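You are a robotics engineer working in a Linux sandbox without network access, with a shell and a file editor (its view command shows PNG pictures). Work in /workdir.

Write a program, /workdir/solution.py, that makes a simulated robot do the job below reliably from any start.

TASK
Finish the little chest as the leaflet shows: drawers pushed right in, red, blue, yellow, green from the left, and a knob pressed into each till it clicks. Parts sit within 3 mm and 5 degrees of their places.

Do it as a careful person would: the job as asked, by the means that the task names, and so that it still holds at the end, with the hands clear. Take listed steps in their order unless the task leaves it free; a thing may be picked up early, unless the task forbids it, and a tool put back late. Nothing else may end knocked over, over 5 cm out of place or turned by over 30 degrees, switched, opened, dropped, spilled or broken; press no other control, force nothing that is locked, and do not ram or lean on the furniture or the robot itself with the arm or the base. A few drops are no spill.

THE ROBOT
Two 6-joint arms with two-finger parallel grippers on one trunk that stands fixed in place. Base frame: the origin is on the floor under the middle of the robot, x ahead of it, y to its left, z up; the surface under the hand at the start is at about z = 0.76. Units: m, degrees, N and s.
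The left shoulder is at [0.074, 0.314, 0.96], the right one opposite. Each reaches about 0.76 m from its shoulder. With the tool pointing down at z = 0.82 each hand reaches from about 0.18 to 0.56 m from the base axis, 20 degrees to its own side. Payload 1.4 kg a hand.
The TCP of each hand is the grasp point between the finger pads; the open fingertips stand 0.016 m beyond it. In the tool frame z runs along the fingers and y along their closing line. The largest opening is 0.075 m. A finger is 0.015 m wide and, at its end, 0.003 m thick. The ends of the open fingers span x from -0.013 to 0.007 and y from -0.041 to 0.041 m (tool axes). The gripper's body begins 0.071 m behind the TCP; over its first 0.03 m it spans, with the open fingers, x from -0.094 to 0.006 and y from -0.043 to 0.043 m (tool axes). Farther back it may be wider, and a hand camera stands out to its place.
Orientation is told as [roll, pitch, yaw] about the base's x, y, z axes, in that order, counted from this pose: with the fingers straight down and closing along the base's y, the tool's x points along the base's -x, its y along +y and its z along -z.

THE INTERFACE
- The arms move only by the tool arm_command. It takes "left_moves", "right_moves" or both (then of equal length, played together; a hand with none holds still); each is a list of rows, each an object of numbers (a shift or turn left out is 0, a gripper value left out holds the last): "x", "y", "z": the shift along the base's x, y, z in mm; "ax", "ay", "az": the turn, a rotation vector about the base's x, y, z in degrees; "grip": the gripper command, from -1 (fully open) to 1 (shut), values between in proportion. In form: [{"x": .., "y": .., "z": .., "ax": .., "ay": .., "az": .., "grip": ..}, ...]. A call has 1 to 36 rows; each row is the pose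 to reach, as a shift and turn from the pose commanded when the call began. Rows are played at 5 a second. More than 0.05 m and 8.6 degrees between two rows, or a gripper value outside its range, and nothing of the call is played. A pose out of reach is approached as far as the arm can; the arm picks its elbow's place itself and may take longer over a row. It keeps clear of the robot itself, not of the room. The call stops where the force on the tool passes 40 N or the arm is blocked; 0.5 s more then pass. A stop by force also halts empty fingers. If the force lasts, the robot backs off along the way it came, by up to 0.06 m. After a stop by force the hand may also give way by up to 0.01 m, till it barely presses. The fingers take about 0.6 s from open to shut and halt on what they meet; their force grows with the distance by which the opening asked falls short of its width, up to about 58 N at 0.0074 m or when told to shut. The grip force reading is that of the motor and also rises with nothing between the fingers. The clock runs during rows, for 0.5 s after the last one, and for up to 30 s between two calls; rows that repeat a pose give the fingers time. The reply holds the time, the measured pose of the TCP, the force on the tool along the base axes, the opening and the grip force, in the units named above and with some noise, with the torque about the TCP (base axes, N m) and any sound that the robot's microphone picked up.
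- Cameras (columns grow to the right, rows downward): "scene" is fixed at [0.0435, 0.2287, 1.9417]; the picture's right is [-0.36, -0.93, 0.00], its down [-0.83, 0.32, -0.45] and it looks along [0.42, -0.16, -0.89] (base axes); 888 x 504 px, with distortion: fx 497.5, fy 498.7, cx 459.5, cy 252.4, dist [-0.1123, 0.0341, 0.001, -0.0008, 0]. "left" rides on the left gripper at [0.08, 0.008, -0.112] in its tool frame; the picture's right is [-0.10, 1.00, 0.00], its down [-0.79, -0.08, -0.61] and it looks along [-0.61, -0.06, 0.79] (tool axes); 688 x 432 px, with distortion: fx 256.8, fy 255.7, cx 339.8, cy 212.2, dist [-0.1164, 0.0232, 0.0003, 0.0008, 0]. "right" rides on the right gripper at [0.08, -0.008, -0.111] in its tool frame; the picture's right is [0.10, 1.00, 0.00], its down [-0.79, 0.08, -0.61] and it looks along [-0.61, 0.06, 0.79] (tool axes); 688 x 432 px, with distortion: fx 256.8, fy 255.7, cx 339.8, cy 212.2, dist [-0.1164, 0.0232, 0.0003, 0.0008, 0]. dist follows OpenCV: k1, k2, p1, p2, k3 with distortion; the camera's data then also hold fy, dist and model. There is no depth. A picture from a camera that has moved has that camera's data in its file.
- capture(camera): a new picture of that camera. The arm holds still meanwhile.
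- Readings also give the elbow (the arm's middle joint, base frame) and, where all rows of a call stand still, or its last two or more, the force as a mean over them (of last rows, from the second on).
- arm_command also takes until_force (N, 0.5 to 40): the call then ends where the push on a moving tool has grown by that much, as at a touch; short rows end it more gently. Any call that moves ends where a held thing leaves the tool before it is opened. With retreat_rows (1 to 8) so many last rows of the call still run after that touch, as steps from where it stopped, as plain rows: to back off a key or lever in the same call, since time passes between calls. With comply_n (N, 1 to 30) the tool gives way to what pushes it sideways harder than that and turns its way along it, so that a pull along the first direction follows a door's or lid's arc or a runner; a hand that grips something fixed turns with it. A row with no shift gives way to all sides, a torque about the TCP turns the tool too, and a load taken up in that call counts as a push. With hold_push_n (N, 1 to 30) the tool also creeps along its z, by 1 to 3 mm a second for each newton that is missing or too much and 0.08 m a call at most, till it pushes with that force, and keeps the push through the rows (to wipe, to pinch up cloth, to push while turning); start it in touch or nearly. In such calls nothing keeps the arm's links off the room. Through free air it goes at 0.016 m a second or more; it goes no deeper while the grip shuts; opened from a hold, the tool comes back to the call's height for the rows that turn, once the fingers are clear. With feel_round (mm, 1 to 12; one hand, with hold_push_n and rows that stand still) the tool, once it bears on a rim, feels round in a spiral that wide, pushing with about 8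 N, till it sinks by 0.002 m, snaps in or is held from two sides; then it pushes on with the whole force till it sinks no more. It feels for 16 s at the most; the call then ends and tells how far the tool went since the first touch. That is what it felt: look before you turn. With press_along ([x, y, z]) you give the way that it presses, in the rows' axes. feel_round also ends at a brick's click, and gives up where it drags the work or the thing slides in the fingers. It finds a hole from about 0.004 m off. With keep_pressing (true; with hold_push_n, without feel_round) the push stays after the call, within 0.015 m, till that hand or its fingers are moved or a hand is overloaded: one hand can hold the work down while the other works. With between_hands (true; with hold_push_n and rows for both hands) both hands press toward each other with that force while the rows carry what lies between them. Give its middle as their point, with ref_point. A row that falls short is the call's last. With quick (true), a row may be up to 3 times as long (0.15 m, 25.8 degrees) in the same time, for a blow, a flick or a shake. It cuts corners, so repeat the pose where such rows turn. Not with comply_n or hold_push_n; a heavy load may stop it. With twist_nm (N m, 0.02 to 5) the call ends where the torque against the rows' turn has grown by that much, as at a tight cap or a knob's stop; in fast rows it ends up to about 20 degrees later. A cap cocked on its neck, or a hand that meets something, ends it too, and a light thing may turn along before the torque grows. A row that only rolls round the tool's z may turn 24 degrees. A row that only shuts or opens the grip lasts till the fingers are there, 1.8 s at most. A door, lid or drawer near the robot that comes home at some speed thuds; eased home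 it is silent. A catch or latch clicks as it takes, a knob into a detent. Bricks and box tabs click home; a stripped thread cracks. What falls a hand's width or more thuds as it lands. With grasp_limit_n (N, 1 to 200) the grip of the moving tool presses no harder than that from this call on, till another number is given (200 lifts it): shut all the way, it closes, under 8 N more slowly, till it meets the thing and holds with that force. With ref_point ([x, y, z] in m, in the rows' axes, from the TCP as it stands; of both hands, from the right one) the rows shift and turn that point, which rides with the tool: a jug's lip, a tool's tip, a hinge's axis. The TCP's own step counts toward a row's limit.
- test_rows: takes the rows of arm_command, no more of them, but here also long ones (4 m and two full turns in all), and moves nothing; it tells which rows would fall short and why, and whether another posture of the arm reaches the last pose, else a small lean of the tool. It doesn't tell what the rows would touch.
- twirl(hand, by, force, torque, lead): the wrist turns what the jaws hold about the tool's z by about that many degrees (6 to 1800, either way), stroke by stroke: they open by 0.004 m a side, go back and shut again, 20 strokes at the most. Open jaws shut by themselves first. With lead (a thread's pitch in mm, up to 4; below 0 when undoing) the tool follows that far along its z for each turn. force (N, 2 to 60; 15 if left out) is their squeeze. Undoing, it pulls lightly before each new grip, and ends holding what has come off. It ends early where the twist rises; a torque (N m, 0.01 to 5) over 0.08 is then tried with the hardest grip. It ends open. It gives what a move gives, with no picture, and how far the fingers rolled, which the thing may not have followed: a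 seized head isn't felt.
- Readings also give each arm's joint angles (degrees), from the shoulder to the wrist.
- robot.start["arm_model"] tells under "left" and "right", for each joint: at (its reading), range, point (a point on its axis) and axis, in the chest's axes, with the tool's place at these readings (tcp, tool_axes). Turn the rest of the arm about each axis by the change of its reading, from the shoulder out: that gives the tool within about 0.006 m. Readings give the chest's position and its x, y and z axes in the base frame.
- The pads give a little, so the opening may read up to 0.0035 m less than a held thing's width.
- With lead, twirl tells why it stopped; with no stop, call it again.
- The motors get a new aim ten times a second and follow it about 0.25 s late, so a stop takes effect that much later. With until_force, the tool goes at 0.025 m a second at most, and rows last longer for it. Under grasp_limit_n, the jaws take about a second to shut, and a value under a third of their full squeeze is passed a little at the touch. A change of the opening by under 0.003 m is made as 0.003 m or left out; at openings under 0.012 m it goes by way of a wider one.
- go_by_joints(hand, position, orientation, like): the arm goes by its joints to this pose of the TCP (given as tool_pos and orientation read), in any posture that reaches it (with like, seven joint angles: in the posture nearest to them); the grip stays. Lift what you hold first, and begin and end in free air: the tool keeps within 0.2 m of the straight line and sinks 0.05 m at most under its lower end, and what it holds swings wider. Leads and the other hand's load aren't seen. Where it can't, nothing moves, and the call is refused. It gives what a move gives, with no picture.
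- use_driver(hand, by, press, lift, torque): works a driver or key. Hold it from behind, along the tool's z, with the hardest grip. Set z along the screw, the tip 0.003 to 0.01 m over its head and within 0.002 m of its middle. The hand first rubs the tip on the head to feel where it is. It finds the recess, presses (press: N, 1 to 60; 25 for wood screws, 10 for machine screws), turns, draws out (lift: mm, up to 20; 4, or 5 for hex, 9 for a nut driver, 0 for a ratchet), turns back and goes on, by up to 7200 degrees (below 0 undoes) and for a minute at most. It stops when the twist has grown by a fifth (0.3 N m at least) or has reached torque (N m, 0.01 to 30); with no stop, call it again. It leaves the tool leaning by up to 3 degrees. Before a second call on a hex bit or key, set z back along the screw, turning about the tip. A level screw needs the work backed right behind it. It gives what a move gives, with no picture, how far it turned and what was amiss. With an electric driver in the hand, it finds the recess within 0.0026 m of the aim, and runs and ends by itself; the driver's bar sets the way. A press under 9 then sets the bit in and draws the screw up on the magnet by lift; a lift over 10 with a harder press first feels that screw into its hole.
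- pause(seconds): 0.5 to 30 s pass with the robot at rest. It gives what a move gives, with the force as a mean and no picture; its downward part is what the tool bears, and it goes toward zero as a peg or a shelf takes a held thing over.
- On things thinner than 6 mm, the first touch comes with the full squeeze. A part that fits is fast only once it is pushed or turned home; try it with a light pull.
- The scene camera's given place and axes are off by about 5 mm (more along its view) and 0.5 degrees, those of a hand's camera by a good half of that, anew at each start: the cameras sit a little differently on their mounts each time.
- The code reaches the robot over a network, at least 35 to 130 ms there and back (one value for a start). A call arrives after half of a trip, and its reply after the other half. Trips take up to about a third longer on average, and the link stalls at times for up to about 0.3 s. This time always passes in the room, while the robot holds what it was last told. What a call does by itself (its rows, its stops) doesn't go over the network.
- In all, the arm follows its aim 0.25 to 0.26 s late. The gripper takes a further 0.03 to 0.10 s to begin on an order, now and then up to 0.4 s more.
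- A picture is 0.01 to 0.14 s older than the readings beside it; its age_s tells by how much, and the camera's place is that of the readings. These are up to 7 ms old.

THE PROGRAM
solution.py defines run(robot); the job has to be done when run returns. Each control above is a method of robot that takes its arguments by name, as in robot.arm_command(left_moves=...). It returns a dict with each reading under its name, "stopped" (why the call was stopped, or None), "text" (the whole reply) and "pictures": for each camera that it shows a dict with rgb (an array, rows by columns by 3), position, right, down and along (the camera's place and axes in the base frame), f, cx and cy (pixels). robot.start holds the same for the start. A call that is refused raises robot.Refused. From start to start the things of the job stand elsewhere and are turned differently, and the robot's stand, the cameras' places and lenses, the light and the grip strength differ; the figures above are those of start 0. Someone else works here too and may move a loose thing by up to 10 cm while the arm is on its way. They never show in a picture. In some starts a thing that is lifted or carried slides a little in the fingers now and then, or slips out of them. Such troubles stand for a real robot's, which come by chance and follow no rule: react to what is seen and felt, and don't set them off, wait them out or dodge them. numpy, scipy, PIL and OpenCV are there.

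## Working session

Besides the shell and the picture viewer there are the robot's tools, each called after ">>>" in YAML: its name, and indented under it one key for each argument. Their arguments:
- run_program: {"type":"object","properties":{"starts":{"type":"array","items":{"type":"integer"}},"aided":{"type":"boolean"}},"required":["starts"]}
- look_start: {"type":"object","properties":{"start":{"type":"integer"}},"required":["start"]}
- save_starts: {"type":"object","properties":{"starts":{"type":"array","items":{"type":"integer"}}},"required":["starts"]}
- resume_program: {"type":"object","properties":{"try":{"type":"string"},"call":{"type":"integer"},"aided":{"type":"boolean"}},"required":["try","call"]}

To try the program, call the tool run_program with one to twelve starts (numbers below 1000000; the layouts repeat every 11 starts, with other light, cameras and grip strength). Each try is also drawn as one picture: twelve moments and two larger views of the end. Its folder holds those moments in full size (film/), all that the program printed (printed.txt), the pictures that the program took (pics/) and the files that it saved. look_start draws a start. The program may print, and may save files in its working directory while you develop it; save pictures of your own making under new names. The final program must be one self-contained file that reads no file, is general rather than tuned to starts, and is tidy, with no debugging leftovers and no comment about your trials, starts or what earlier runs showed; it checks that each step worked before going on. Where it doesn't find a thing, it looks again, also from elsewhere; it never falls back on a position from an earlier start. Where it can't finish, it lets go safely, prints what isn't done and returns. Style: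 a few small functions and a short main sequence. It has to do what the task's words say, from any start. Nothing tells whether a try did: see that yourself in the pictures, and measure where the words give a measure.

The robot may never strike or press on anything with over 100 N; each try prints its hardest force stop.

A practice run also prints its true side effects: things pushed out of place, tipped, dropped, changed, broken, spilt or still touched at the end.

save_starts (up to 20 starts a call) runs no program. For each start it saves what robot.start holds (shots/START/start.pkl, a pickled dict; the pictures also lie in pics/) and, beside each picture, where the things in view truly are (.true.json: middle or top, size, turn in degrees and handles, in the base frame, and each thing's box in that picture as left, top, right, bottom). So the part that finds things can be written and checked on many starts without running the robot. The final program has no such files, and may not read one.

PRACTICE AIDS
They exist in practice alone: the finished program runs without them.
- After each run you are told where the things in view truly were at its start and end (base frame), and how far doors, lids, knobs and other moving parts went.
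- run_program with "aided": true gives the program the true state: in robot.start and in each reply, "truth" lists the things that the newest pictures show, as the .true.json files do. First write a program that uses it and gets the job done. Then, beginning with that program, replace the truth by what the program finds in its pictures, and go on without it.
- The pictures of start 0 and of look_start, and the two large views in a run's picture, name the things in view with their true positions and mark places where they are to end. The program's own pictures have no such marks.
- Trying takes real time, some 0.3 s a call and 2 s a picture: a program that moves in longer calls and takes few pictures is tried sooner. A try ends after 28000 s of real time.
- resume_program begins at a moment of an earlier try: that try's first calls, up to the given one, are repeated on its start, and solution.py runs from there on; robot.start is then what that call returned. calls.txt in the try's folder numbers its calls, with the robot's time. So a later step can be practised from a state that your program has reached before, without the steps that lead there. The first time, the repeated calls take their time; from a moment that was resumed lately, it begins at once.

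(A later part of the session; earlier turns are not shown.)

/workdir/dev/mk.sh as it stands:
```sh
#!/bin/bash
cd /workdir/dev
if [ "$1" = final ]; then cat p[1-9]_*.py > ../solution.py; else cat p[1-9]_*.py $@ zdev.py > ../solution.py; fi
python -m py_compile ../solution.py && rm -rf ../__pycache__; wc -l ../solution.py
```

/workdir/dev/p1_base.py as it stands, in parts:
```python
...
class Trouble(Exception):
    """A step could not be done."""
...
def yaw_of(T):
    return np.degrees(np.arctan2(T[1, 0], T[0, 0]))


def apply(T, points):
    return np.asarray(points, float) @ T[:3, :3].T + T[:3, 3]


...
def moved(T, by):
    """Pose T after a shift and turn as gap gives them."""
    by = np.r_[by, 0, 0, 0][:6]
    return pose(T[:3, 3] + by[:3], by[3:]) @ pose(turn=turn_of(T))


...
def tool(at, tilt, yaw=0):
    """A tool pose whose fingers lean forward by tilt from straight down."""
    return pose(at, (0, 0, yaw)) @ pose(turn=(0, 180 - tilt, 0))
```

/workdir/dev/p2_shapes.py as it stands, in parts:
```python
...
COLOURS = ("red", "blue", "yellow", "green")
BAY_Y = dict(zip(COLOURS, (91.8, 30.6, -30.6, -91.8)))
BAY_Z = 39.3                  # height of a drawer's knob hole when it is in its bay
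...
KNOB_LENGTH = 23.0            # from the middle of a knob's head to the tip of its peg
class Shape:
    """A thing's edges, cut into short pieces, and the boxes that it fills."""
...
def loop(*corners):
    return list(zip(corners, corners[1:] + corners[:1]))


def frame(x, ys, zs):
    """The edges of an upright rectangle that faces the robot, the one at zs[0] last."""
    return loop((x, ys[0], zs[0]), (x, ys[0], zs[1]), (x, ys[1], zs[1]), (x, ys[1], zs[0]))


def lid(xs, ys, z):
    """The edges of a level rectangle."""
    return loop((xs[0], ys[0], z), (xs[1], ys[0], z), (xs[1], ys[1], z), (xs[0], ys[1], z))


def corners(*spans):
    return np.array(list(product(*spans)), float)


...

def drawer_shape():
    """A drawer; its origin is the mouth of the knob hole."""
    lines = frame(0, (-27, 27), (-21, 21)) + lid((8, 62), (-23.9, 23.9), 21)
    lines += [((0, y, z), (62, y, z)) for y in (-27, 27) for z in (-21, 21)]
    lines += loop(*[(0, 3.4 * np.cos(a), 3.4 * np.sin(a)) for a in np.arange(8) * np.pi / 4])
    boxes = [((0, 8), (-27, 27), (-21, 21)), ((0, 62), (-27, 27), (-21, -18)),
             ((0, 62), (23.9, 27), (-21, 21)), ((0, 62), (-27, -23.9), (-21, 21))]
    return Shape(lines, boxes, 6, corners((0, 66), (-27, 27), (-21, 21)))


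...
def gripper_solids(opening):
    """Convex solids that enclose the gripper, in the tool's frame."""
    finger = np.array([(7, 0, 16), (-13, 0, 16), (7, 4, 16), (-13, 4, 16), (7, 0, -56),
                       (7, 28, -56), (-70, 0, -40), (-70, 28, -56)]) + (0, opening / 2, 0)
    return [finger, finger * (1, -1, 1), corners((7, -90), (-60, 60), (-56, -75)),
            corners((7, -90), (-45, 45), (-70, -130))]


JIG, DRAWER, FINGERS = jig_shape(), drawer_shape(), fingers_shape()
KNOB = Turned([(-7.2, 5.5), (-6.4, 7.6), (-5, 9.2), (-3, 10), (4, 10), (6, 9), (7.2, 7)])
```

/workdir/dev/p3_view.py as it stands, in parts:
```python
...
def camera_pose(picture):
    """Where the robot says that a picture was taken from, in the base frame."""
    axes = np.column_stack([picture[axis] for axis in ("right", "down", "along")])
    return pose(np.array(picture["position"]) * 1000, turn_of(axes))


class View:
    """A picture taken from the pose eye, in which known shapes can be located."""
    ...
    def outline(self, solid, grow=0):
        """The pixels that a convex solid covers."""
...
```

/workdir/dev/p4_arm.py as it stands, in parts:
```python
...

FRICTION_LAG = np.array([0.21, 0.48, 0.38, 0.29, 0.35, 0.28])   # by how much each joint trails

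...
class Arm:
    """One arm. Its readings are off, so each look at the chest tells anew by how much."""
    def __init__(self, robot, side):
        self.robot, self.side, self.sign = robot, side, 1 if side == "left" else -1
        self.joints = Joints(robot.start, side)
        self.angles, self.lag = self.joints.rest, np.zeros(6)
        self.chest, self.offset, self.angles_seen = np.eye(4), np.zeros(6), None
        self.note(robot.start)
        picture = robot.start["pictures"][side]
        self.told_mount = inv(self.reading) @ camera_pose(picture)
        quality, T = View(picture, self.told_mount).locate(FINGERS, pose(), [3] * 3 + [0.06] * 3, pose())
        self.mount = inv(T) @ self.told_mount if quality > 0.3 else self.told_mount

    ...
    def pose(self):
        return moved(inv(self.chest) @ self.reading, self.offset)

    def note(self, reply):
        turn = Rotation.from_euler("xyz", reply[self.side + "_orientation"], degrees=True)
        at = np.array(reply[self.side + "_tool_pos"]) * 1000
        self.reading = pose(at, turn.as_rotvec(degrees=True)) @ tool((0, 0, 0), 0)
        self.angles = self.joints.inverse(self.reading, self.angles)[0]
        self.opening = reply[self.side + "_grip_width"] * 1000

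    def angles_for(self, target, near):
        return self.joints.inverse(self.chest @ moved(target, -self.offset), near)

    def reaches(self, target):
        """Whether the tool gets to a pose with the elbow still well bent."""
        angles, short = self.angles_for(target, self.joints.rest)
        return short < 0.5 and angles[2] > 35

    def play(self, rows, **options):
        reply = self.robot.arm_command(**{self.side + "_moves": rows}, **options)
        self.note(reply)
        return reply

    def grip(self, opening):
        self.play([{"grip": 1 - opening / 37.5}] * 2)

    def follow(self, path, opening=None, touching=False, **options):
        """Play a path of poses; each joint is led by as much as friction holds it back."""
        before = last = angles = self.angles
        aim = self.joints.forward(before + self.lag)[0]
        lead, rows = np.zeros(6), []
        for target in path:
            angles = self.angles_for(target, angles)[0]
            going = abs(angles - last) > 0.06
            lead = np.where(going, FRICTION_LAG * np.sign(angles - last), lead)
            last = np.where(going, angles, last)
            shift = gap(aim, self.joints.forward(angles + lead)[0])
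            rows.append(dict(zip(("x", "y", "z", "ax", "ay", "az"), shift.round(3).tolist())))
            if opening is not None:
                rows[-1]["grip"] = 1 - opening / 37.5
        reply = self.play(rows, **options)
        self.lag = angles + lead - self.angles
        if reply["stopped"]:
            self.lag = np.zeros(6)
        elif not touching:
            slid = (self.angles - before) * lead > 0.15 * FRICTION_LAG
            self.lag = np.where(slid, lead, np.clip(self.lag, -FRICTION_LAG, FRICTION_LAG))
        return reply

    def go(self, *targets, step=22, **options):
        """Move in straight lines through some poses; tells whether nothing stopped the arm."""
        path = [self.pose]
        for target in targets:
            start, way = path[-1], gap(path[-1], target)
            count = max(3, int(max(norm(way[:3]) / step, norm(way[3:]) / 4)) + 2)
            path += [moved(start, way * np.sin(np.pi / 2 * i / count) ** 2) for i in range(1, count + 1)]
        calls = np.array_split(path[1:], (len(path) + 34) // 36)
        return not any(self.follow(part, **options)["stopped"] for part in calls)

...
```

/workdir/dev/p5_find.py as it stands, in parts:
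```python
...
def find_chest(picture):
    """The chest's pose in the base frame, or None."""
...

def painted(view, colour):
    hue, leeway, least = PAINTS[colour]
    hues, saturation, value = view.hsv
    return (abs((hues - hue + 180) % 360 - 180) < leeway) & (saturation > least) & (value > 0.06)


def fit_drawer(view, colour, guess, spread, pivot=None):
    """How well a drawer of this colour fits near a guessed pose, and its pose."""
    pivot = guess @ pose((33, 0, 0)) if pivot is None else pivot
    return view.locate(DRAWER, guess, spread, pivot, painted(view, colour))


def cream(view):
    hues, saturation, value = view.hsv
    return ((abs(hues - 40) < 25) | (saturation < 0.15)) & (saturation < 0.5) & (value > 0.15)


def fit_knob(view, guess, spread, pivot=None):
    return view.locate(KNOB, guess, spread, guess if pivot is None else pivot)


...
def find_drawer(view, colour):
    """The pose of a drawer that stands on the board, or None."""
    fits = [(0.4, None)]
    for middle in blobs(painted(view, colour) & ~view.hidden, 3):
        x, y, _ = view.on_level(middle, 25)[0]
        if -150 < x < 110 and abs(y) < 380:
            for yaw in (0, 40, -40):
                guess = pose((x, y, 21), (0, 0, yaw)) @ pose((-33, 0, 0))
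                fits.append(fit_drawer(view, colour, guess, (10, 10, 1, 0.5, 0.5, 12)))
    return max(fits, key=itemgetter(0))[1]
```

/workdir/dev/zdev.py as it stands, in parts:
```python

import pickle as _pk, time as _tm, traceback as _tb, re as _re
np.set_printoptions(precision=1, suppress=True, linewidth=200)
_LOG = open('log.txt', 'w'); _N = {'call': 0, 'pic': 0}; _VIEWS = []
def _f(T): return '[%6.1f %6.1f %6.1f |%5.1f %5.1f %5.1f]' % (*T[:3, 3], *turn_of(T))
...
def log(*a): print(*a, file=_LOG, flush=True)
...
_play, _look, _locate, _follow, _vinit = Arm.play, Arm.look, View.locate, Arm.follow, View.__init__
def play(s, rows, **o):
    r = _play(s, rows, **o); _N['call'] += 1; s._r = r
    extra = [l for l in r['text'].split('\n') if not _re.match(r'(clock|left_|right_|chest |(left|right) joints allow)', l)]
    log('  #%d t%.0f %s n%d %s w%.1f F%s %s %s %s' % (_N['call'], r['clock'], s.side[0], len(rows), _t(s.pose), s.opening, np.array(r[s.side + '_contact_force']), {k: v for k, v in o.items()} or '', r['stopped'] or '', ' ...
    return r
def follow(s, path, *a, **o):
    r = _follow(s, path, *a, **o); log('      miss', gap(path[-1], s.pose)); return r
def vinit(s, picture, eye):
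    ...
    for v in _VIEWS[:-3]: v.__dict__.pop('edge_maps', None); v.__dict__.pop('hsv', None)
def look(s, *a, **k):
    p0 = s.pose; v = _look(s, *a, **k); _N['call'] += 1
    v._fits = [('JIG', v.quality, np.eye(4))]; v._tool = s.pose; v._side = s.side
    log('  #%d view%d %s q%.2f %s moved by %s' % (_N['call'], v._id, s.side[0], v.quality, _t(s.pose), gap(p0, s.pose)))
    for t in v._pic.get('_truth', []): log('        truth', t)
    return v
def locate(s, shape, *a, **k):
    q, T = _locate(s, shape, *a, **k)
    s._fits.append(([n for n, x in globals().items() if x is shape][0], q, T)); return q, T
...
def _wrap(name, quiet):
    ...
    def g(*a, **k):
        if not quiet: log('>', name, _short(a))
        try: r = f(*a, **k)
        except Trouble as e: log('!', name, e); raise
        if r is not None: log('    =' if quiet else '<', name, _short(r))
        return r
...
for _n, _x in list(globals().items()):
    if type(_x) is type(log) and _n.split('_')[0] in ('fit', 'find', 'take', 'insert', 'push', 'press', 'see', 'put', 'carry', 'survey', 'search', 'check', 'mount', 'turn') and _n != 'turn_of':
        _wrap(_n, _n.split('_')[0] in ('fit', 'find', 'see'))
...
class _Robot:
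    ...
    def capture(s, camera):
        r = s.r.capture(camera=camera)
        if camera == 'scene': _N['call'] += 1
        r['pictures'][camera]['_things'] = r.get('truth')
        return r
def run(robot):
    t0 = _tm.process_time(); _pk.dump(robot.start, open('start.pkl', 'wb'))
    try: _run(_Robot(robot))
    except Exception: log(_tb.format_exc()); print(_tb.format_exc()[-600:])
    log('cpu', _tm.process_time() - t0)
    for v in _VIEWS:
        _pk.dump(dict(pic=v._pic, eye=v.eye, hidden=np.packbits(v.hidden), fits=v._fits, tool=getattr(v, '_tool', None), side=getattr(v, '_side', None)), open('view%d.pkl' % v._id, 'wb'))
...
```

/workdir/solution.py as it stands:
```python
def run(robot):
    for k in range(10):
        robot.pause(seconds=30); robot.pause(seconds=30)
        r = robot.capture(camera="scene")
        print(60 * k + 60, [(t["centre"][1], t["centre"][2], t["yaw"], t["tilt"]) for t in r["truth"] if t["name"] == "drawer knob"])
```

```bash
cd /workdir; grep -A3 "#28" runs/009_start7/log.txt | cut -c1-600; grep -B1 -A1 "#12[12] " runs/008_start7/log.txt | cut -c1-300; grep -c "out of reach" runs/008_start7/log.txt; grep "heard" runs/008_start7/log.txt | cut -c1-30,200-
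```

```text
  #28 t226 l n2 [ -22.3   91.2   47.4 |  3.1 -47.4  -3.9] w40.3 F[ 0.2 -0.7  1.5]   left hand out of reach, approached as far as the arm can: row 1 (row 1: the arm can't take that pose from this posture; short by 0.0 m and 4.0 degrees)
  #29 t227 l n3 [ -52.1   90.7   44.9 |  6.0 -44.3  -7.5] w40.3 F[ 3.7 -2.2 -0.9]   
      miss [ 5.2 -0.6 -2.5  2.3  2.8 -1.6]
  #30 view14 l q0.81 [ -51.1   91.8   43.7 |  6.1 -44.4  -7.2] moved by [ 0.9  1.1 -1.2  0.1 -0.   0.5]
tip miss [-30.4   4.4   2.5  -3.8  -5.1   5. ]
  #121 t200 l n2 [   7.5   91.2   49.2 |  3.7 -45.8  -6.9] w40.3 F[-7.6  0.8  1.9]   
  #122 t201 l n3 [  -1.1   92.6   66.5 |  1.2 -52.3  -2.0] w40.3 F[ 3.3 -2.5 -2.5]   
      miss [26.4  1.4 17.3 -2.1 -6.4  3. ]
0
  #119 t198 l n3 [   8.1   94.tool went since the first touch: [0.031, 0.0016, 0.0007] / heard: snap
  #197 t339 r n3 [   6.5  -94. tool went since the first touch: [0.0245, -0.0002, 0.0004] / heard: snap
```

```bash
cd /workdir/dev; python - <<'EOF'
s=open('p2_shapes.py').read()
s=s.replace('''def drawer_shape():
    """A drawer; its origin is the mouth of the knob hole."""
    lines = frame(0, (-27, 27), (-21, 21)) + lid((8, 62), (-23.9, 23.9), 21)
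    lines += [((0, y, z), (62, y, z)) for y in (-27, 27) for z in (-21, 21)]
    lines += loop(*[(0, 3.4 * np.cos(a), 3.4 * np.sin(a)) for a in np.arange(8) * np.pi / 4])
''','''def front_lines():
    """The outline of a drawer's front and of its knob hole, whose mouth is the origin."""
    hole = [(0, 3.35 * np.cos(a), 3.35 * np.sin(a)) for a in np.arange(12) * np.pi / 6]
    return frame(0, (-27, 27), (-21, 21)) + loop(*hole)


def drawer_shape():
    lines = front_lines() + lid((8, 62), (-23.9, 23.9), 21)
    lines += [((0, y, z), (62, y, z)) for y in (-27, 27) for z in (-21, 21)]
''')
s=s.replace("KNOB = Turned","FRONT = Shape(front_lines(), piece=6, solid=corners((0,), (-27, 27), (-21, 21)))\nKNOB = Turned")
open('p2_shapes.py','w').write(s)

s=open('p4_arm.py').read()
a=s.index('    def reaches'); b=s.index('    def play')
s=s[:a]+'''    def ease(self, *targets):
        """How far the elbow stays bent at the worst of some poses; 0 if one is out of reach."""
        found = [self.angles_for(target, self.joints.rest) for target in targets]
        return min(angles[2] if short < 0.5 else 0 for angles, short in found)

'''+s[b:]
s=s.replace('''        self.note(reply)
        return reply

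    def grip''','''        self.note(reply)
        self.clicks += "snap" in reply["text"]
        return reply

    def grip''').replace("self.angles, self.lag = self.joints.rest, np.zeros(6)","self.angles, self.lag, self.clicks = self.joints.rest, np.zeros(6), 0")
a=s.index('    def look(')
s=s[:a]+'''    def travel(self, *targets, opening=75):
        """Go to some poses by a way that passes over the things on the board."""
        ends = [moved(T, (0, 0, max(0, 85 - T[2, 3]))) for T in (self.pose, targets[0])]
        if not self.go(*ends, *targets, opening=opening):
            raise Trouble("the %s arm was stopped on its way" % self.side)

    def park(self):
        rest = tool((-90, 450 * self.sign, 140), 20)
        if norm(gap(self.pose, rest)[:3]) > 40:
            self.travel(rest)

    def look(self, load=None):
        """Take a picture and learn from it where the tool is; load is a solid in its frame."""
        picture = self.robot.capture(camera=self.side)["pictures"][self.side]
        self.reading = camera_pose(picture) @ inv(self.told_mount)
        view = View(picture, self.pose @ self.mount)
        gripper = np.any([view.outline(apply(self.pose, part), 3) for part in gripper_solids(self.opening)], 0)
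        view.hidden = gripper if load is None else gripper | view.outline(apply(self.pose, load), 4)
        way = 150 if self.angles_seen is None else min(60, norm(self.angles - self.angles_seen))
        fits = [(0.35, None)]
        for doubt in (way, 200):
            spread = [2 + 0.07 * doubt] * 3 + [0.5 + 0.02 * doubt] * 3
            fits.append(view.locate(JIG, pose(), spread, pose(self.pose[:3, 3])))
            if fits[-1][0] > 0.65:
                break
        view.quality, T = max(fits, key=itemgetter(0))
        if T is None:
            raise Trouble("the %s hand has lost sight of the chest" % self.side)
        view.eye, view.hidden, self.angles_seen = inv(T) @ view.eye, gripper, self.angles
        self.offset = gap(inv(self.chest) @ self.reading, view.eye @ inv(self.mount))
        return view
'''
s=s.replace('''            start, way = path[-1], gap(path[-1], target)
''','''            start, way = path[-1], gap(path[-1], target)
            if norm(way) < 1 and target is not targets[-1]:
                continue
''')
s=s.replace("FRICTION_LAG = np.array([0.21, 0.48, 0.38, 0.29, 0.35, 0.28])","FRICTION_LAG = np.array([0.28, 0.64, 0.50, 0.39, 0.46, 0.37])")
s=s.replace("            lead = np.where(going, FRICTION_LAG * np.sign(angles - last), lead)","            share = np.minimum(1, 0.65 + 0.2 * abs(angles - before))\n            lead = np.where(going, FRICTION_LAG * share * np.sign(angles - last), lead)")
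open('p4_arm.py','w').write(s)

s=open('p5_find.py').read()
a=s.index('def cream'); b=s.index('def fit_knob')
s=s[:a]+'''def fit_front(view, colour):
    """How well a drawer's front fits its closed place, and its pose."""
    quality, T = view.locate(FRONT, bay(colour), (3, 0.6, 0.4, 0.2, 0.2, 0.2), bay(colour), painted(view, colour))
    return quality, T


'''+s[b:]
s=s.replace('''    """The pose of a drawer that stands on the board, or None."""
    fits = [(0.4, None)]
''','''    """The pose of a drawer, in its bay or loose, or None."""
    fits = [(0.4, None), fit_front(view, colour),
            fit_drawer(view, colour, bay(colour, -35), (15, 0.7, 1, 0.5, 1.5, 0.7))]
''')
s=s.replace('def painted(','''def bay(colour, x=0.6):
    """A drawer's pose in its bay when its front is at x."""
    return pose((x, BAY_Y[colour], BAY_Z))


def painted(''')
open('p5_find.py','w').write(s)
EOF
cat > p6_task.py <<'EOF'


# ----------------------------------------------------------------- the bench

class Bench:
    """The two arms, and where the drawers were last seen."""

    def __init__(self, robot):
        self.robot, self.drawers = robot, {}
        self.arms = [Arm(robot, side) for side in ("left", "right")]
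        chest = find_chest(robot.start["pictures"]["scene"])
        for arm in self.arms:
            arm.chest = chest
            arm.go(moved(arm.pose, (0, 0, 45)))
        for arm in self.arms:
            self.survey(170 * arm.sign)

    def arm_for(self, *targets):
        """The arm that reaches some poses best; the other one makes room."""
        other, arm = sorted(self.arms, key=lambda arm: arm.ease(*targets))
        if not arm.ease(*targets):
            raise Trouble("neither arm reaches")
        other.park()
        return arm

    def survey(self, y):
        """Look at the board from above its front edge, and note the drawers."""
        outlook = tool((-110, y, 110), 35)
        arm = self.arm_for(outlook)
        arm.travel(outlook)
        view = arm.look()
        for colour in COLOURS:
            found = find_drawer(view, colour)
            if found is not None and abs(found[1, 3] - y) < 220:
                self.drawers[colour] = found
        return view

    def search_drawer(self, colour):
        last = self.drawers.pop(colour, bay(colour))[1, 3]
        for y in [np.clip(last, -250, 250)] + sorted((-200, 0, 200), key=lambda y: abs(y - last)):
            self.survey(y)
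            if colour in self.drawers:
                return
        raise Trouble("the %s drawer is nowhere to be seen" % colour)

    def in_the_way(self, colour, *ys):
        """The other loose drawers that a drawer carried between these places would meet."""
        middles = {other: apply(T, (33, 0, 0)) for other, T in self.drawers.items()
                   if other != colour and not in_bay(T, other)}
        return [other for other, (x, y, _) in middles.items() if x < 35 and min(ys) - 72 < y < max(ys) + 72]

    def let_go(self):
        for arm in self.arms:
            if arm.opening < 70:
                arm.grip(min(75, arm.opening + 16))
                arm.go(moved(arm.pose, (-30, 0, 0)))


# ------------------------------------------------------------------- drawers

DRAWER_GRASP = tool((4, 0, 4), 32)     # in the drawer's frame
LANE_X = -80                           # where a carried drawer's front passes along the chest


def level(T):
    return pose(T[:3, 3], (0, 0, yaw_of(T)))


def in_bay(drawer, colour):
    x, y, z = drawer[:3, 3]
    return x > -62 and abs(y - BAY_Y[colour]) < 5 and abs(z - BAY_Z) < 6


def pusher(colour, x):
    """The tool's pose when the fingertips are at x before a drawer's middle."""
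    return tool((x - 20.6, BAY_Y[colour], BAY_Z - 2), 55)


def take_drawer(arm, colour, drawer):
    """Grasp a drawer by its sides; gives its pose in the tool's frame."""
    arm.travel(level(drawer) @ pose((-20, 0, 45)) @ DRAWER_GRASP, opening=70)
    for _ in range(5):
        quality, drawer = fit_drawer(arm.look(), colour, drawer, (4, 4, 1.5, 0.7, 0.7, 3))
        if quality < 0.4:
            raise Trouble("the %s drawer is not where it was" % colour)
        if (abs(gap(arm.pose, level(drawer) @ DRAWER_GRASP)) < (3.5, 2.5, 3, 1.5, 3, 1.5)).all():
            break
        arm.go(level(drawer) @ DRAWER_GRASP)
    arm.grip(0)
    if not 48 < arm.opening < 58:
        raise Trouble("the fingers missed the %s drawer" % colour)
    held = inv(arm.pose) @ drawer
    held[1, 3] = 0
    return held


def see_held_drawer(arm, colour, held):
    view = arm.look(apply(held, DRAWER.solid))
    quality, T = fit_drawer(view, colour, arm.pose @ held, (3, 1, 3, 0.5, 2.5, 0.5), arm.pose)
    if quality < 0.35 or arm.opening < 45:
        raise Trouble("the %s drawer left the fingers" % colour)
    return inv(arm.pose) @ T


def carry(arm, held, y, z):
    """Take a held drawer along the front of the chest to y, with its middle at height z."""
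    start = arm.pose @ held
    way = moved(start, (0, 0, z - start[2, 3])), pose((LANE_X, start[1, 3], z)), pose((LANE_X, y, z))
    if not arm.go(*[T @ inv(held) for T in way]):
        raise Trouble("carrying a drawer was cut short")


def insert_drawer(arm, colour, held):
    """Put a held drawer part way into its bay; gives its pose there."""
    for _ in range(3):
        for _ in range(6):
            now = see_held_drawer(arm, colour, held)
            miss = gap(arm.pose @ now @ pose((66, 0, 0)), bay(colour, -7))
            if (abs(miss) < (3, 1.3, 1.3, 1.2, 2, 1.5)).all():
                break
            arm.go(bay(colour, -73) @ inv(now))
        for x in (-56, -40):
            arm.go(bay(colour, x) @ inv(now), step=7, touching=True)
            if (arm.pose @ now)[0, 3] < x - 6:
                break
        drawer = arm.pose @ now
        if drawer[0, 3] > -52:
            arm.grip(66)
            arm.go(moved(arm.pose, (-36, 0, 0)))
            return drawer
        arm.go(bay(colour, -76) @ inv(now), step=7)
    raise Trouble("the %s drawer does not enter its bay" % colour)


def put_drawer_down(arm, colour, held, y):
    held = see_held_drawer(arm, colour, held)
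    arm.go(pose((-76, y, 19)) @ inv(held), step=7, touching=True)
    arm.grip(70)
    return pose((-76, y, 21))


def push_drawer(arm, colour, drawer):
    """Push a drawer home with the fingertips; gives its pose as seen afterwards."""
    before = pusher(colour, drawer[0, 3] - 10)
    if norm(gap(arm.pose, before)[:3]) > 30:
        arm.travel(moved(before, (-15, 0, 0)))
    arm.go(before, opening=24)
    arm.look()
    arm.go(pusher(colour, -4), pusher(colour, 7), step=8, touching=True)
    arm.go(pusher(colour, -20), tool((-70, BAY_Y[colour], 70), 40))
    arm.grip(75)
    quality, drawer = fit_front(arm.look(), colour)
    if quality < 0.4:
        raise Trouble("the %s drawer is not right in" % colour)
    return drawer


def move_drawer(bench, colour, to_bay):
    """Take a loose drawer to its bay, or to a free spot from where it can be taken on."""
    drawer = bench.drawers[colour]
    grasp, goal = level(drawer) @ DRAWER_GRASP, pusher(colour, 8)
    to_bay = to_bay and max(arm.ease(grasp, goal) for arm in bench.arms) > 55
    arm = bench.arm_for(grasp, goal) if to_bay else bench.arm_for(grasp)
    spots = [y for y in range(-280, 281, 20) if not bench.in_the_way(colour, y)]
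    y = BAY_Y[colour] if to_bay else min(spots, key=lambda y: abs(y + arm.chest[1, 3]))
    held = take_drawer(arm, colour, drawer)
    carry(arm, held, y, 75 if bench.in_the_way(colour, drawer[1, 3], y) else BAY_Z)
    bench.drawers[colour] = insert_drawer(arm, colour, held) if to_bay else put_drawer_down(arm, colour, held, y)


def mount_drawer(bench, colour):
    for _ in range(10):
        try:
            if colour not in bench.drawers:
                bench.search_drawer(colour)
            drawer = bench.drawers[colour]
            if not in_bay(drawer, colour):
                move_drawer(bench, colour, True)
            elif drawer[0, 3] < -2:
                bench.drawers[colour] = push_drawer(bench.arm_for(pusher(colour, 8)), colour, drawer)
            else:
                return
        except Trouble as trouble:
            print("Trying again:", trouble)
            bench.let_go()
            bench.search_drawer(colour)
    raise Trouble("the %s drawer could not be put in" % colour)


# --------------------------------------------------------------------- knobs

KNOB_GRASP = tool((-10, 0, 5), 50)     # in the knob's frame


def aimed(at, towards):
    """The pose at a place whose x axis points at another place."""
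    x, y, z = np.subtract(towards, at)
    return pose(at, np.degrees([0, np.arctan2(-z, x), np.arctan2(y, x)]))


def take_knob(arm, y):
    """Draw the knob out of the holder at y; gives its pose in the tool's frame."""
    seat = pose((51.3, y, 31.6))
    grasp = seat @ KNOB_GRASP
    arm.travel(moved(grasp, (-110, 0, 50)), moved(grasp, (-24, 0, 0)), opening=36)
    if fit_knob(arm.look(), seat, (1, 1.5, 1, 0.1, 0.1, 0.1))[0] < 0.4:
        raise Trouble("a holder is empty")
    for _ in range(5):
        arm.go(grasp, step=8)
        arm.look()
        if (abs(gap(arm.pose, grasp)) < (1.5, 1, 1.5, 2, 1.5, 1.5)).all():
            break
    arm.grip(0)
    held = see_held_knob(arm, inv(arm.pose) @ moved(seat, (0, arm.pose[1, 3] - y, 0)))
    held = inv(arm.pose) @ aimed((arm.pose @ held)[:3, 3], (69, y, 31.6))
    arm.go(moved(arm.pose, (-25, 0, 1)), step=8)
    return held


def see_held_knob(arm, held):
    if not 15 < arm.opening < 23:
        raise Trouble("the knob left the fingers")
    view = arm.look(apply(held, KNOB.solid))
    quality, T = fit_knob(view, arm.pose @ held, (0.7, 0.3, 2, 0.1, 0.1, 0.1))
    if quality < 0.3:
        raise Trouble("the knob is not seen in the fingers")
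    return inv(arm.pose) @ T


def insert_knob(arm, colour, held):
    """Put the peg of a held knob into a drawer's hole; gives the tool's pose when it is home."""
    lane = [pose((-52, y, BAY_Z - 8)) @ inv(held) for y in ((arm.pose @ held)[1, 3], BAY_Y[colour])]
    if not arm.go(*lane):
        raise Trouble("carrying a knob was cut short")
    hole = bay(colour)
    for shift in [(0, 0)] * 2 + [(r * np.sin(a), r * np.cos(a)) for r in (2, 3.5) for a in np.arange(6) * 1.05]:
        goal = moved(hole, (0, *shift))
        for _ in range(6):
            tip = see_held_knob(arm, held) @ pose((KNOB_LENGTH, 0, 0))
            miss = gap(arm.pose @ tip, goal)
            log("tip miss", miss)
            if miss[0] < 5 and norm(miss[1:3]) < 0.9:
                break
            arm.go(moved(goal, (-7 if miss[0] > 12 else -3, 0, 0)) @ inv(tip), step=6)
        arm.go(moved(goal, (7, 0, 0)) @ inv(tip), step=4, touching=True)
        log("depth", (arm.pose @ tip)[0, 3])
        if (arm.pose @ tip)[0, 3] > 4:
            return moved(arm.pose, (8.6 - (arm.pose @ tip)[0, 3], 0, 0))
        arm.go(moved(goal, (-6, 0, 0)) @ inv(tip), step=6)
    raise Trouble("the knob does not find the %s drawer's hole" % colour)


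def press(arm, home):
    """Press on past a pose, harder and harder, till a click is heard."""
    clicks = arm.clicks
    for beyond in (10, 15, 20, 25):
        arm.follow([moved(home, (beyond - 3, 0, 0)), moved(home, (beyond, 0, 0))], touching=True)
        if arm.clicks > clicks:
            break
    arm.follow([moved(home, (4, 0, 0)), home], touching=True)
    return arm.clicks > clicks


def mount_knob(bench, colour, y):
    arm = bench.arm_for(tool((40, y, 36), 50), pusher(colour, 0))
    clicked = press(arm, insert_knob(arm, colour, take_knob(arm, y)))
    arm.grip(38)
    arm.go(moved(arm.pose, (-35, 0, 0)))
    quality, knob = fit_knob(arm.look(), bay(colour, -14.2), (2, 1, 1, 0.1, 0.1, 0.1))
    print(colour, "knob", clicked, round(quality, 2), knob[:3, 3])


def run(robot):
    bench = Bench(robot)
    for colour in COLOURS:
        mount_drawer(bench, colour)
    for colour, y in zip(COLOURS, (210, 275, -275, -210)):
        mount_knob(bench, colour, y)
    for arm in bench.arms:
        arm.park()
EOF
python - <<'EOF'
s=open('zdev.py').read()
s=s.replace('''    r = _follow(s, path, *a, **o); log('      miss', gap(path[-1], s.pose)); return r''','''    q0, l0 = s.angles, s.lag; r = _follow(s, path, *a, **o); log('      miss', gap(path[-1], s.pose))
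    _Q.append(dict(side=s.side, q0=q0, l0=l0, q1=s.angles, l1=s.lag, goal=s.angles_for(path[-1], s.angles)[0], prev=s.angles_for(path[-2], s.angles)[0] if len(path) > 1 else q0, n=len(path), o=o, call=_N['call']))
    return r''').replace("_VIEWS = []","_VIEWS = []; _Q = []").replace("    log('cpu'","    _pk.dump(_Q, open('moves.pkl', 'wb')); log('cpu'")
s=s.replace("'mount', 'turn')","'mount', 'move', 'turn')").replace("and _n != 'turn_of'","and _n not in ('turn_of', 'fit_drawer_x')")
s=s.replace("""        if r is not None: log(""","""        if r is not None and not (name in ('fit_drawer', 'fit_front') and r[0] < 0.3 and _sys._getframe(1).f_code.co_name == 'find_drawer'): log(""").replace("import pickle as _pk,","import sys as _sys, pickle as _pk,")
open('zdev.py','w').write(s)
EOF
./mk.sh
```

```text
905 ../solution.py
```

>>> run_program:
  starts: [0,1,3,5]

```text
start 0: the program ran to its end; ended at 379 s after 240 calls; force stops 0; side effects: none; picture: runs/011_start0/film.png
truly, at the start (base frame, m): red drawer middle [0.418, -0.12, 0.821], turned -90.0 degrees; blue drawer middle [0.418, -0.205, 0.821], turned -90.0 degrees; yellow drawer middle [0.418, 0.28, 0.821], turned -90.0 degrees; green drawer middle [0.418, 0.365, 0.821], turned -90.0 degrees; drawer knob middle [0.518, 0.355, 0.832], turned -90.0 degrees; drawer knob middle [0.518, 0.29, 0.832], turned -90.0 degrees; drawer knob middle [0.518, -0.13, 0.832], turned -90.0 degrees; drawer knob middle [0.518, -0.195, 0.832], turned -90.0 degrees; drying box knob middle [0.644, -0.304, 0.84], turned to -35.0 degrees (shut -35.0, open 35.0); drying box plug middle [0.57, -0.498, 0.92], turned -180.0 degrees; drying box cord middle [0.622, -0.44, 0.791]; paint cup middle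 [0.57, 0.55, 0.79], turned -90.0 degrees; drying box door middle [0.651, -0.126, 0.887], turned to 0.0 degrees (shut 0.0, open 110.0); 34 mm flat brush middle [0.328, 0.852, 0.774], turned -155.0 degrees; glue bowl middle [0.57, 0.665, 0.78], turned -90.0 degrees; mixing cup middle [0.582, 0.458, 0.795], turned -90.0 degrees
truly, at the end (base frame, m): red drawer middle [0.493, 0.172, 0.839], turned -90.0 degrees; blue drawer middle [0.493, 0.111, 0.839], turned -90.0 degrees; yellow drawer middle [0.492, 0.05, 0.839], turned -91.0 degrees; green drawer middle [0.492, -0.012, 0.839], turned -91.0 degrees; drawer knob middle [0.453, 0.111, 0.839], turned -90.0 degrees; drawer knob middle [0.453, 0.171, 0.839], turned -90.0 degrees; drawer knob middle [0.452, -0.011, 0.839], turned -91.0 degrees; drawer knob middle [0.453, 0.05, 0.839], turned -91.0 degrees; drying box plug middle [0.57, -0.498, 0.92], turned -180.0 degrees; paint cup middle [0.57, 0.55, 0.79], turned -90.0 degrees; mixing cup middle [0.582, 0.458, 0.795], turned -90.0 degrees; glue bowl middle [0.57, 0.665, 0.78], turned -90.0 degrees; drying box knob middle [0.644, -0.304, 0.84], turned to -35.0 degrees (shut -35.0, open 35.0); drying box cord middle [0.622, -0.44, 0.791]; bead jar lid middle [0.72, 0.56, 0.847], turned -90.0 degrees; drying box door middle [0.651, -0.126, 0.887], turned to 0.0 degrees (shut 0.0, open 110.0)
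truly, parts that move: drying box knob turns from -35 (shut) to 35 (open) degrees: -35 at the start, -35 to -35 on the way, -35 at the end; drying box door turns from 0 (shut) to 110 (open) degrees: 0 at the start, 0 to 0 on the way, 0 at the end
red knob True 0.98 [-15.5  91.   39.6]
blue knob True 0.99 [-15.3  30.7  39.4]
yellow knob True 0.95 [-15.4 -30.1  39.7]
green knob True 0.9 [-15.9 -90.9  39.7]

start 1: the program ran to its end; ended at 564 s after 393 calls; force stops 0; side effects: ch knob is still touched; picture: runs/011_start1/film.png
truly, at the start (base frame, m): red drawer middle [0.468, -0.22, 0.821], turned -90.0 degrees; blue drawer middle [0.468, -0.305, 0.821], turned -90.0 degrees; yellow drawer middle [0.468, 0.18, 0.821], turned -90.0 degrees; green drawer middle [0.468, 0.265, 0.821], turned -90.0 degrees; drawer knob middle [0.568, 0.255, 0.832], turned -90.0 degrees; drawer knob middle [0.568, 0.19, 0.832], turned -90.0 degrees; drawer knob middle [0.568, -0.23, 0.832], turned -90.0 degrees; drawer knob middle [0.568, -0.295, 0.832], turned -90.0 degrees; mixing cup middle [0.632, 0.358, 0.795], turned -90.0 degrees; paint cup middle [0.62, 0.45, 0.79], turned -90.0 degrees; drying box door middle [0.701, -0.226, 0.887], turned to 0.0 degrees (shut 0.0, open 110.0); chest work board middle [0.505, -0.02, 0.805], turned -90.0 degrees; drying box knob middle [0.694, -0.404, 0.84], turned to -35.0 degrees (shut -35.0, open 35.0); small chest middle [0.545, -0.02, 0.834], turned -90.0 degrees; glue bowl middle [0.62, 0.565, 0.78], turned -90.0 degrees; drying box plug middle [0.62, -0.598, 0.92], turned -180.0 degrees
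truly, at the end (base frame, m): red drawer middle [0.543, 0.071, 0.839], turned -89.0 degrees; blue drawer middle [0.543, 0.01, 0.839], turned -90.0 degrees; yellow drawer middle [0.543, -0.051, 0.839], turned -90.0 degrees; green drawer middle [0.543, -0.112, 0.839], turned -90.0 degrees; drawer knob middle [0.503, 0.01, 0.839], turned -90.0 degrees; drawer knob middle [0.503, 0.071, 0.839], turned -89.0 degrees; drawer knob middle [0.568, -0.231, 0.832], turned -84.0 degrees; drawer knob middle [0.489, -0.056, 0.842], turned -88.0 degrees; chest work board middle [0.505, -0.02, 0.805], turned -90.0 degrees; small chest middle [0.546, -0.02, 0.834], turned -90.0 degrees; paint cup middle [0.62, 0.45, 0.79], turned -90.0 degrees; mixing cup middle [0.632, 0.358, 0.795], turned -90.0 degrees; drying box door middle [0.701, -0.226, 0.887], turned to 0.0 degrees (shut 0.0, open 110.0); glue bowl middle [0.62, 0.565, 0.78], turned -90.0 degrees; bead jar lid middle [0.77, 0.46, 0.847], turned -90.0 degrees; bead bowl middle [0.75, 0.34, 0.783], turned -90.0 degrees
truly, parts that move: drying box door turns from 0 (shut) to 110 (open) degrees: 0 at the start, 0 to 0 on the way, 0 at the end; drying box knob turns from -35 (shut) to 35 (open) degrees: -35 at the start, -35 to -35 on the way, -35 at the end
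Trying again: the blue drawer does not enter its bay
red knob True 0.88 [-15.9  91.1  39.7]
blue knob True 0.94 [-16.1  30.3  39.7]
knob(bench, colour, y)
    ~~~~~~~~~~^^^^^^^^^^^^^^^^^^
  File "solution.py", line 872, in g
    try: r = f(*a, **k)
             ~^^^^^^^^^
  File "solution.py", line 814, in mount_knob
    clicked = press(arm, insert_knob(arm, colour, take_knob(arm, y)))
                         ~~~~~~~~~~~^^^^^^^^^^^^^^^^^^^^^^^^^^^^^^^^
  File "solution.py", line 872, in g
    try: r = f(*a, **k)
             ~^^^^^^^^^
  File "solution.py", line 798, in insert_knob
    raise Trouble("the knob does not find the %s drawer's hole" % colour)
<run_path>.Trouble: the knob does not find the yellow drawer's hole

start 3: the program ran to its end; ended at 459 s after 311 calls; force stops 0; side effects: none; picture: runs/011_start3/film.png
truly, at the start (base frame, m): red drawer middle [0.418, -0.27, 0.821], turned -90.0 degrees; blue drawer middle [0.418, -0.355, 0.821], turned -90.0 degrees; yellow drawer middle [0.418, 0.13, 0.821], turned -90.0 degrees; green drawer middle [0.418, 0.215, 0.821], turned -90.0 degrees; drawer knob middle [0.518, 0.205, 0.832], turned -90.0 degrees; drawer knob middle [0.518, 0.14, 0.832], turned -90.0 degrees; drawer knob middle [0.518, -0.28, 0.832], turned -90.0 degrees; drawer knob middle [0.518, -0.345, 0.832], turned -90.0 degrees; mixing cup middle [0.582, 0.308, 0.795], turned -90.0 degrees; paint cup middle [0.57, 0.4, 0.79], turned -90.0 degrees; drying box door middle [0.651, -0.276, 0.887], turned to 0.0 degrees (shut 0.0, open 110.0); chest work board middle [0.455, -0.07, 0.805], turned -90.0 degrees; small chest middle [0.495, -0.07, 0.834], turned -90.0 degrees; glue bowl middle [0.57, 0.515, 0.78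], turned -90.0 degrees; bead bowl middle [0.7, 0.29, 0.783], turned -90.0 degrees; bead jar lid middle [0.72, 0.41, 0.847], turned -90.0 degrees
truly, at the end (base frame, m): red drawer middle [0.493, 0.022, 0.839], turned -90.0 degrees; blue drawer middle [0.493, -0.039, 0.839], turned -91.0 degrees; yellow drawer middle [0.493, -0.1, 0.839], turned -90.0 degrees; green drawer middle [0.493, -0.161, 0.839], turned -90.0 degrees; drawer knob middle [0.416, -0.039, 0.815], turned -78.0 degrees; drawer knob middle [0.453, 0.022, 0.839], turned -90.0 degrees; drawer knob middle [0.453, -0.162, 0.839], turned -90.0 degrees; drawer knob middle [0.453, -0.1, 0.839], turned -90.0 degrees; drying box plug middle [0.57, -0.648, 0.92], turned -180.0 degrees; paint cup middle [0.57, 0.4, 0.79], turned -90.0 degrees; mixing cup middle [0.582, 0.308, 0.795], turned -90.0 degrees; drying box knob middle [0.644, -0.454, 0.84], turned to -35.0 degrees (shut -35.0, open 35.0); glue bowl middle [0.57, 0.515, 0.78], turned -90.0 degrees; drying box cord middle [0.622, -0.59, 0.791]; drying box door middle [0.651, -0.276, 0.887], turned to 0.0 degrees (shut 0.0, open 110.0); bead jar lid middle [0.72, 0.41, 0.847], turned -90.0 degrees
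truly, parts that move: drying box door turns from 0 (shut) to 110 (open) degrees: 0 at the start, 0 to 0 on the way, 0 at the end; drying box knob turns from -35 (shut) to 35 (open) degrees: -35 at the start, -35 to -35 on the way, -35 at the end
red knob True 0.78 [-15.9  91.4  39.5]
blue knob False 0.11 [-14.1  30.8  39. ]
yellow knob True 0.94 [-16.  -30.2  39.9]
green knob True 0.9 [-16.  -91.8  39.7]

start 5: the program ran to its end; ended at 689 s after 545 calls; force stops 0; side effects: ch knob is still touched; picture: runs/011_start5/film.png
truly, at the start (base frame, m): red drawer middle [0.468, -0.32, 0.821], turned -90.0 degrees; blue drawer middle [0.468, -0.405, 0.821], turned -90.0 degrees; yellow drawer middle [0.468, 0.08, 0.821], turned -90.0 degrees; green drawer middle [0.468, 0.165, 0.821], turned -90.0 degrees; drawer knob middle [0.568, 0.155, 0.832], turned -90.0 degrees; drawer knob middle [0.568, 0.09, 0.832], turned -90.0 degrees; drawer knob middle [0.568, -0.33, 0.832], turned -90.0 degrees; drawer knob middle [0.568, -0.395, 0.832], turned -90.0 degrees; paint cup middle [0.62, 0.35, 0.79], turned -90.0 degrees; mixing cup middle [0.632, 0.258, 0.795], turned -90.0 degrees; glue bowl middle [0.62, 0.465, 0.78], turned -90.0 degrees; drying box plug middle [0.62, -0.698, 0.92], turned -180.0 degrees; bead bowl middle [0.75, 0.24, 0.783], turned -90.0 degrees; 34 mm flat brush middle [0.378, 0.652, 0.774], turned -155.0 degrees; bead jar lid middle [0.77, 0.36, 0.847], turned -90.0 degrees; bead jar middle [0.77, 0.36, 0.805], turned -90.0 degrees
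truly, at the end (base frame, m): red drawer middle [0.543, -0.028, 0.839], turned -90.0 degrees; blue drawer middle [0.543, -0.089, 0.839], turned -90.0 degrees; yellow drawer middle [0.543, -0.151, 0.839], turned -90.0 degrees; green drawer middle [0.543, -0.211, 0.839], turned -90.0 degrees; drawer knob middle [0.469, -0.09, 0.815], turned -73.0 degrees; drawer knob middle [0.496, -0.021, 0.814], turned -98.0 degrees; drawer knob middle [0.489, -0.215, 0.84], turned -90.0 degrees; drawer knob middle [0.503, -0.15, 0.839], turned -90.0 degrees; chest work board middle [0.505, -0.12, 0.805], turned -90.0 degrees; small chest middle [0.546, -0.12, 0.834], turned -90.0 degrees; drying box door middle [0.701, -0.326, 0.887], turned to 0.0 degrees (shut 0.0, open 110.0); paint cup middle [0.62, 0.35, 0.79], turned -90.0 degrees; mixing cup middle [0.632, 0.258, 0.795], turned -90.0 degrees; glue bowl middle [0.62, 0.465, 0.78], turned -90.0 degrees; drying box knob middle [0.694, -0.504, 0.84], turned to -35.0 degrees (shut -35.0, open 35.0); bead jar lid middle [0.77, 0.36, 0.847], turned -90.0 degrees
truly, parts that move: drying box knob turns from -35 (shut) to 35 (open) degrees: -35 at the start, -35 to -35 on the way, -35 at the end; drying box door turns from 0 (shut) to 110 (open) degrees: 0 at the start, 0 to 0 on the way, 0 at the end
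Trying again: the blue drawer does not enter its bay
Trying again: the blue drawer does not enter its bay
Trying again: the blue drawer does not enter its bay
red knob False 0.02 [-14.2  91.8  39.4]
blue knob False 0.14 [-14.1  30.5  39.6]
yellow knob True 0.95 [-15.  -30.5  39.7]
_knob(bench, colour, y)
    ~~~~~~~~~~^^^^^^^^^^^^^^^^^^
  File "solution.py", line 872, in g
    try: r = f(*a, **k)
             ~^^^^^^^^^
  File "solution.py", line 814, in mount_knob
    clicked = press(arm, insert_knob(arm, colour, take_knob(arm, y)))
                         ~~~~~~~~~~~^^^^^^^^^^^^^^^^^^^^^^^^^^^^^^^^
  File "solution.py", line 872, in g
    try: r = f(*a, **k)
             ~^^^^^^^^^
  File "solution.py", line 798, in insert_knob
    raise Trouble("the knob does not find the %s drawer's hole" % colour)
<run_path>.Trouble: the knob does not find the green drawer's hole
```

```bash
cd /workdir; for R in $(ls -d runs/* | tail -4); do echo "== $R"; grep -E "^!|^depth|snap|left the tool|stopped|slip" $R/log.txt | sed 's/{.*}//' | cut -c1-200; done
```

```text
== runs/011_start0
depth 8.92585100685146
  #128 t244 l n2 [ -21.6   92.1   42.7 |  3.2 -48.6  -1.8] w18.4 F[-18.7   0.7  12.7]   heard: snap
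depth 3.4675661264295172
depth 2.9708825142252593
depth 5.867682365092946
  #181 t301 l n2 [ -22.3   31.5   39.3 |  1.2 -57.8   0.1] w18.6 F[-11.6   2.4   6.2]   heard: snap
depth 7.593515732973387
  #205 t335 r n2 [ -21.2  -31.7   41.5 | -5.7 -51.2   3.3] w18.4 F[-11.   -4.6   4.3]   heard: snap
depth 5.573484617861865
  #235 t370 r n2 [ -22.1  -92.7   43.5 | -3.8 -48.0   1.7] w18.4 F[-10.   -3.5   5.4]   heard: snap
== runs/011_start1
! insert_drawer the blue drawer does not enter its bay
! move_drawer the blue drawer does not enter its bay
depth 8.170609035965647
  #217 t368 l n2 [ -22.6   92.9   38.5 |  3.3 -47.5  -0.9] w18.3 F[-14.    5.1   6.2]   heard: snap
depth 4.517230219624459
  #246 t404 l n2 [ -19.6   32.1   42.8 |  4.0 -47.5  -3.5] w18.3 F[-10.7   3.7   5.6]   heard: snap
depth 2.744100092270884
depth 2.6152127285464317
depth 3.468354078460834
depth 3.2515813275527172
depth 3.74729755352422
depth 3.5710818349236035
depth 3.5028985300891904
depth 2.7197885530634167
depth 3.4383221358900045
depth 3.934891146979595
depth 3.139399351977925
depth 2.6447559744916234
depth 2.7934692982681
depth 3.185062405445951
! insert_knob the knob does not find the yellow drawer's hole
! mount_knob the knob does not find the yellow drawer's hole
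== runs/011_start3
depth 6.962216029305857
  #128 t256 l n2 [ -21.0   92.8   41.6 |  4.2 -52.4  -4.1] w18.3 F[-11.4   3.8   5. ]   heard: snap
depth 3.513629933745648
depth 2.5359465733499746
depth 3.1497562541690556
depth 4.408400026597739
depth 2.155517581769665
depth 1.8395344183848437
depth 2.2527863226559575
depth 2.713194132369395
depth 1.949785854680954
depth 2.982245974812386
depth 7.273949974328374
  #279 t416 r n2 [ -22.7  -32.1   42.8 | -1.8 -48.7   5.1] w18.3 F[-12.   -2.6   5.7]   heard: snap
depth 8.539395350066727
  #306 t449 r n2 [ -24.4  -92.2   39.0 | -0.6 -52.9   3.0] w18.2 F[-14.2  -3.1   8.8]   heard: snap
== runs/011_start5
! insert_drawer the blue drawer does not enter its bay
! move_drawer the blue drawer does not enter its bay
! insert_drawer the blue drawer does not enter its bay
! move_drawer the blue drawer does not enter its bay
! insert_drawer the blue drawer does not enter its bay
! move_drawer the blue drawer does not enter its bay
depth 4.043110520401051
depth 2.966142148874404
depth 3.5676638188458583
depth 4.496333990668411
depth 1.7509201386547844
depth 3.3042856317588516
depth 4.073187527514875
  #381 t521 r n2 [ -23.4  -30.9   41.2 | -1.7 -48.6   1.8] w18.3 F[-13.3  -1.8   7.6]   heard: snap
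depth 1.9996109041989385
depth 2.2588999286591616
depth 1.9633075889899487
depth 2.14703527067779
depth 2.112245708250896
depth 2.236758285657878
depth 2.6700393987104007
depth 3.7385872713510366
depth 2.3004771628131095
depth 1.8050274578963652
depth 1.9984057722210622
depth 2.2266688759073574
depth 2.119871800754403
depth 2.2380067755620985
! insert_knob the knob does not find the green drawer's hole
! mount_knob the knob does not find the green drawer's hole
```

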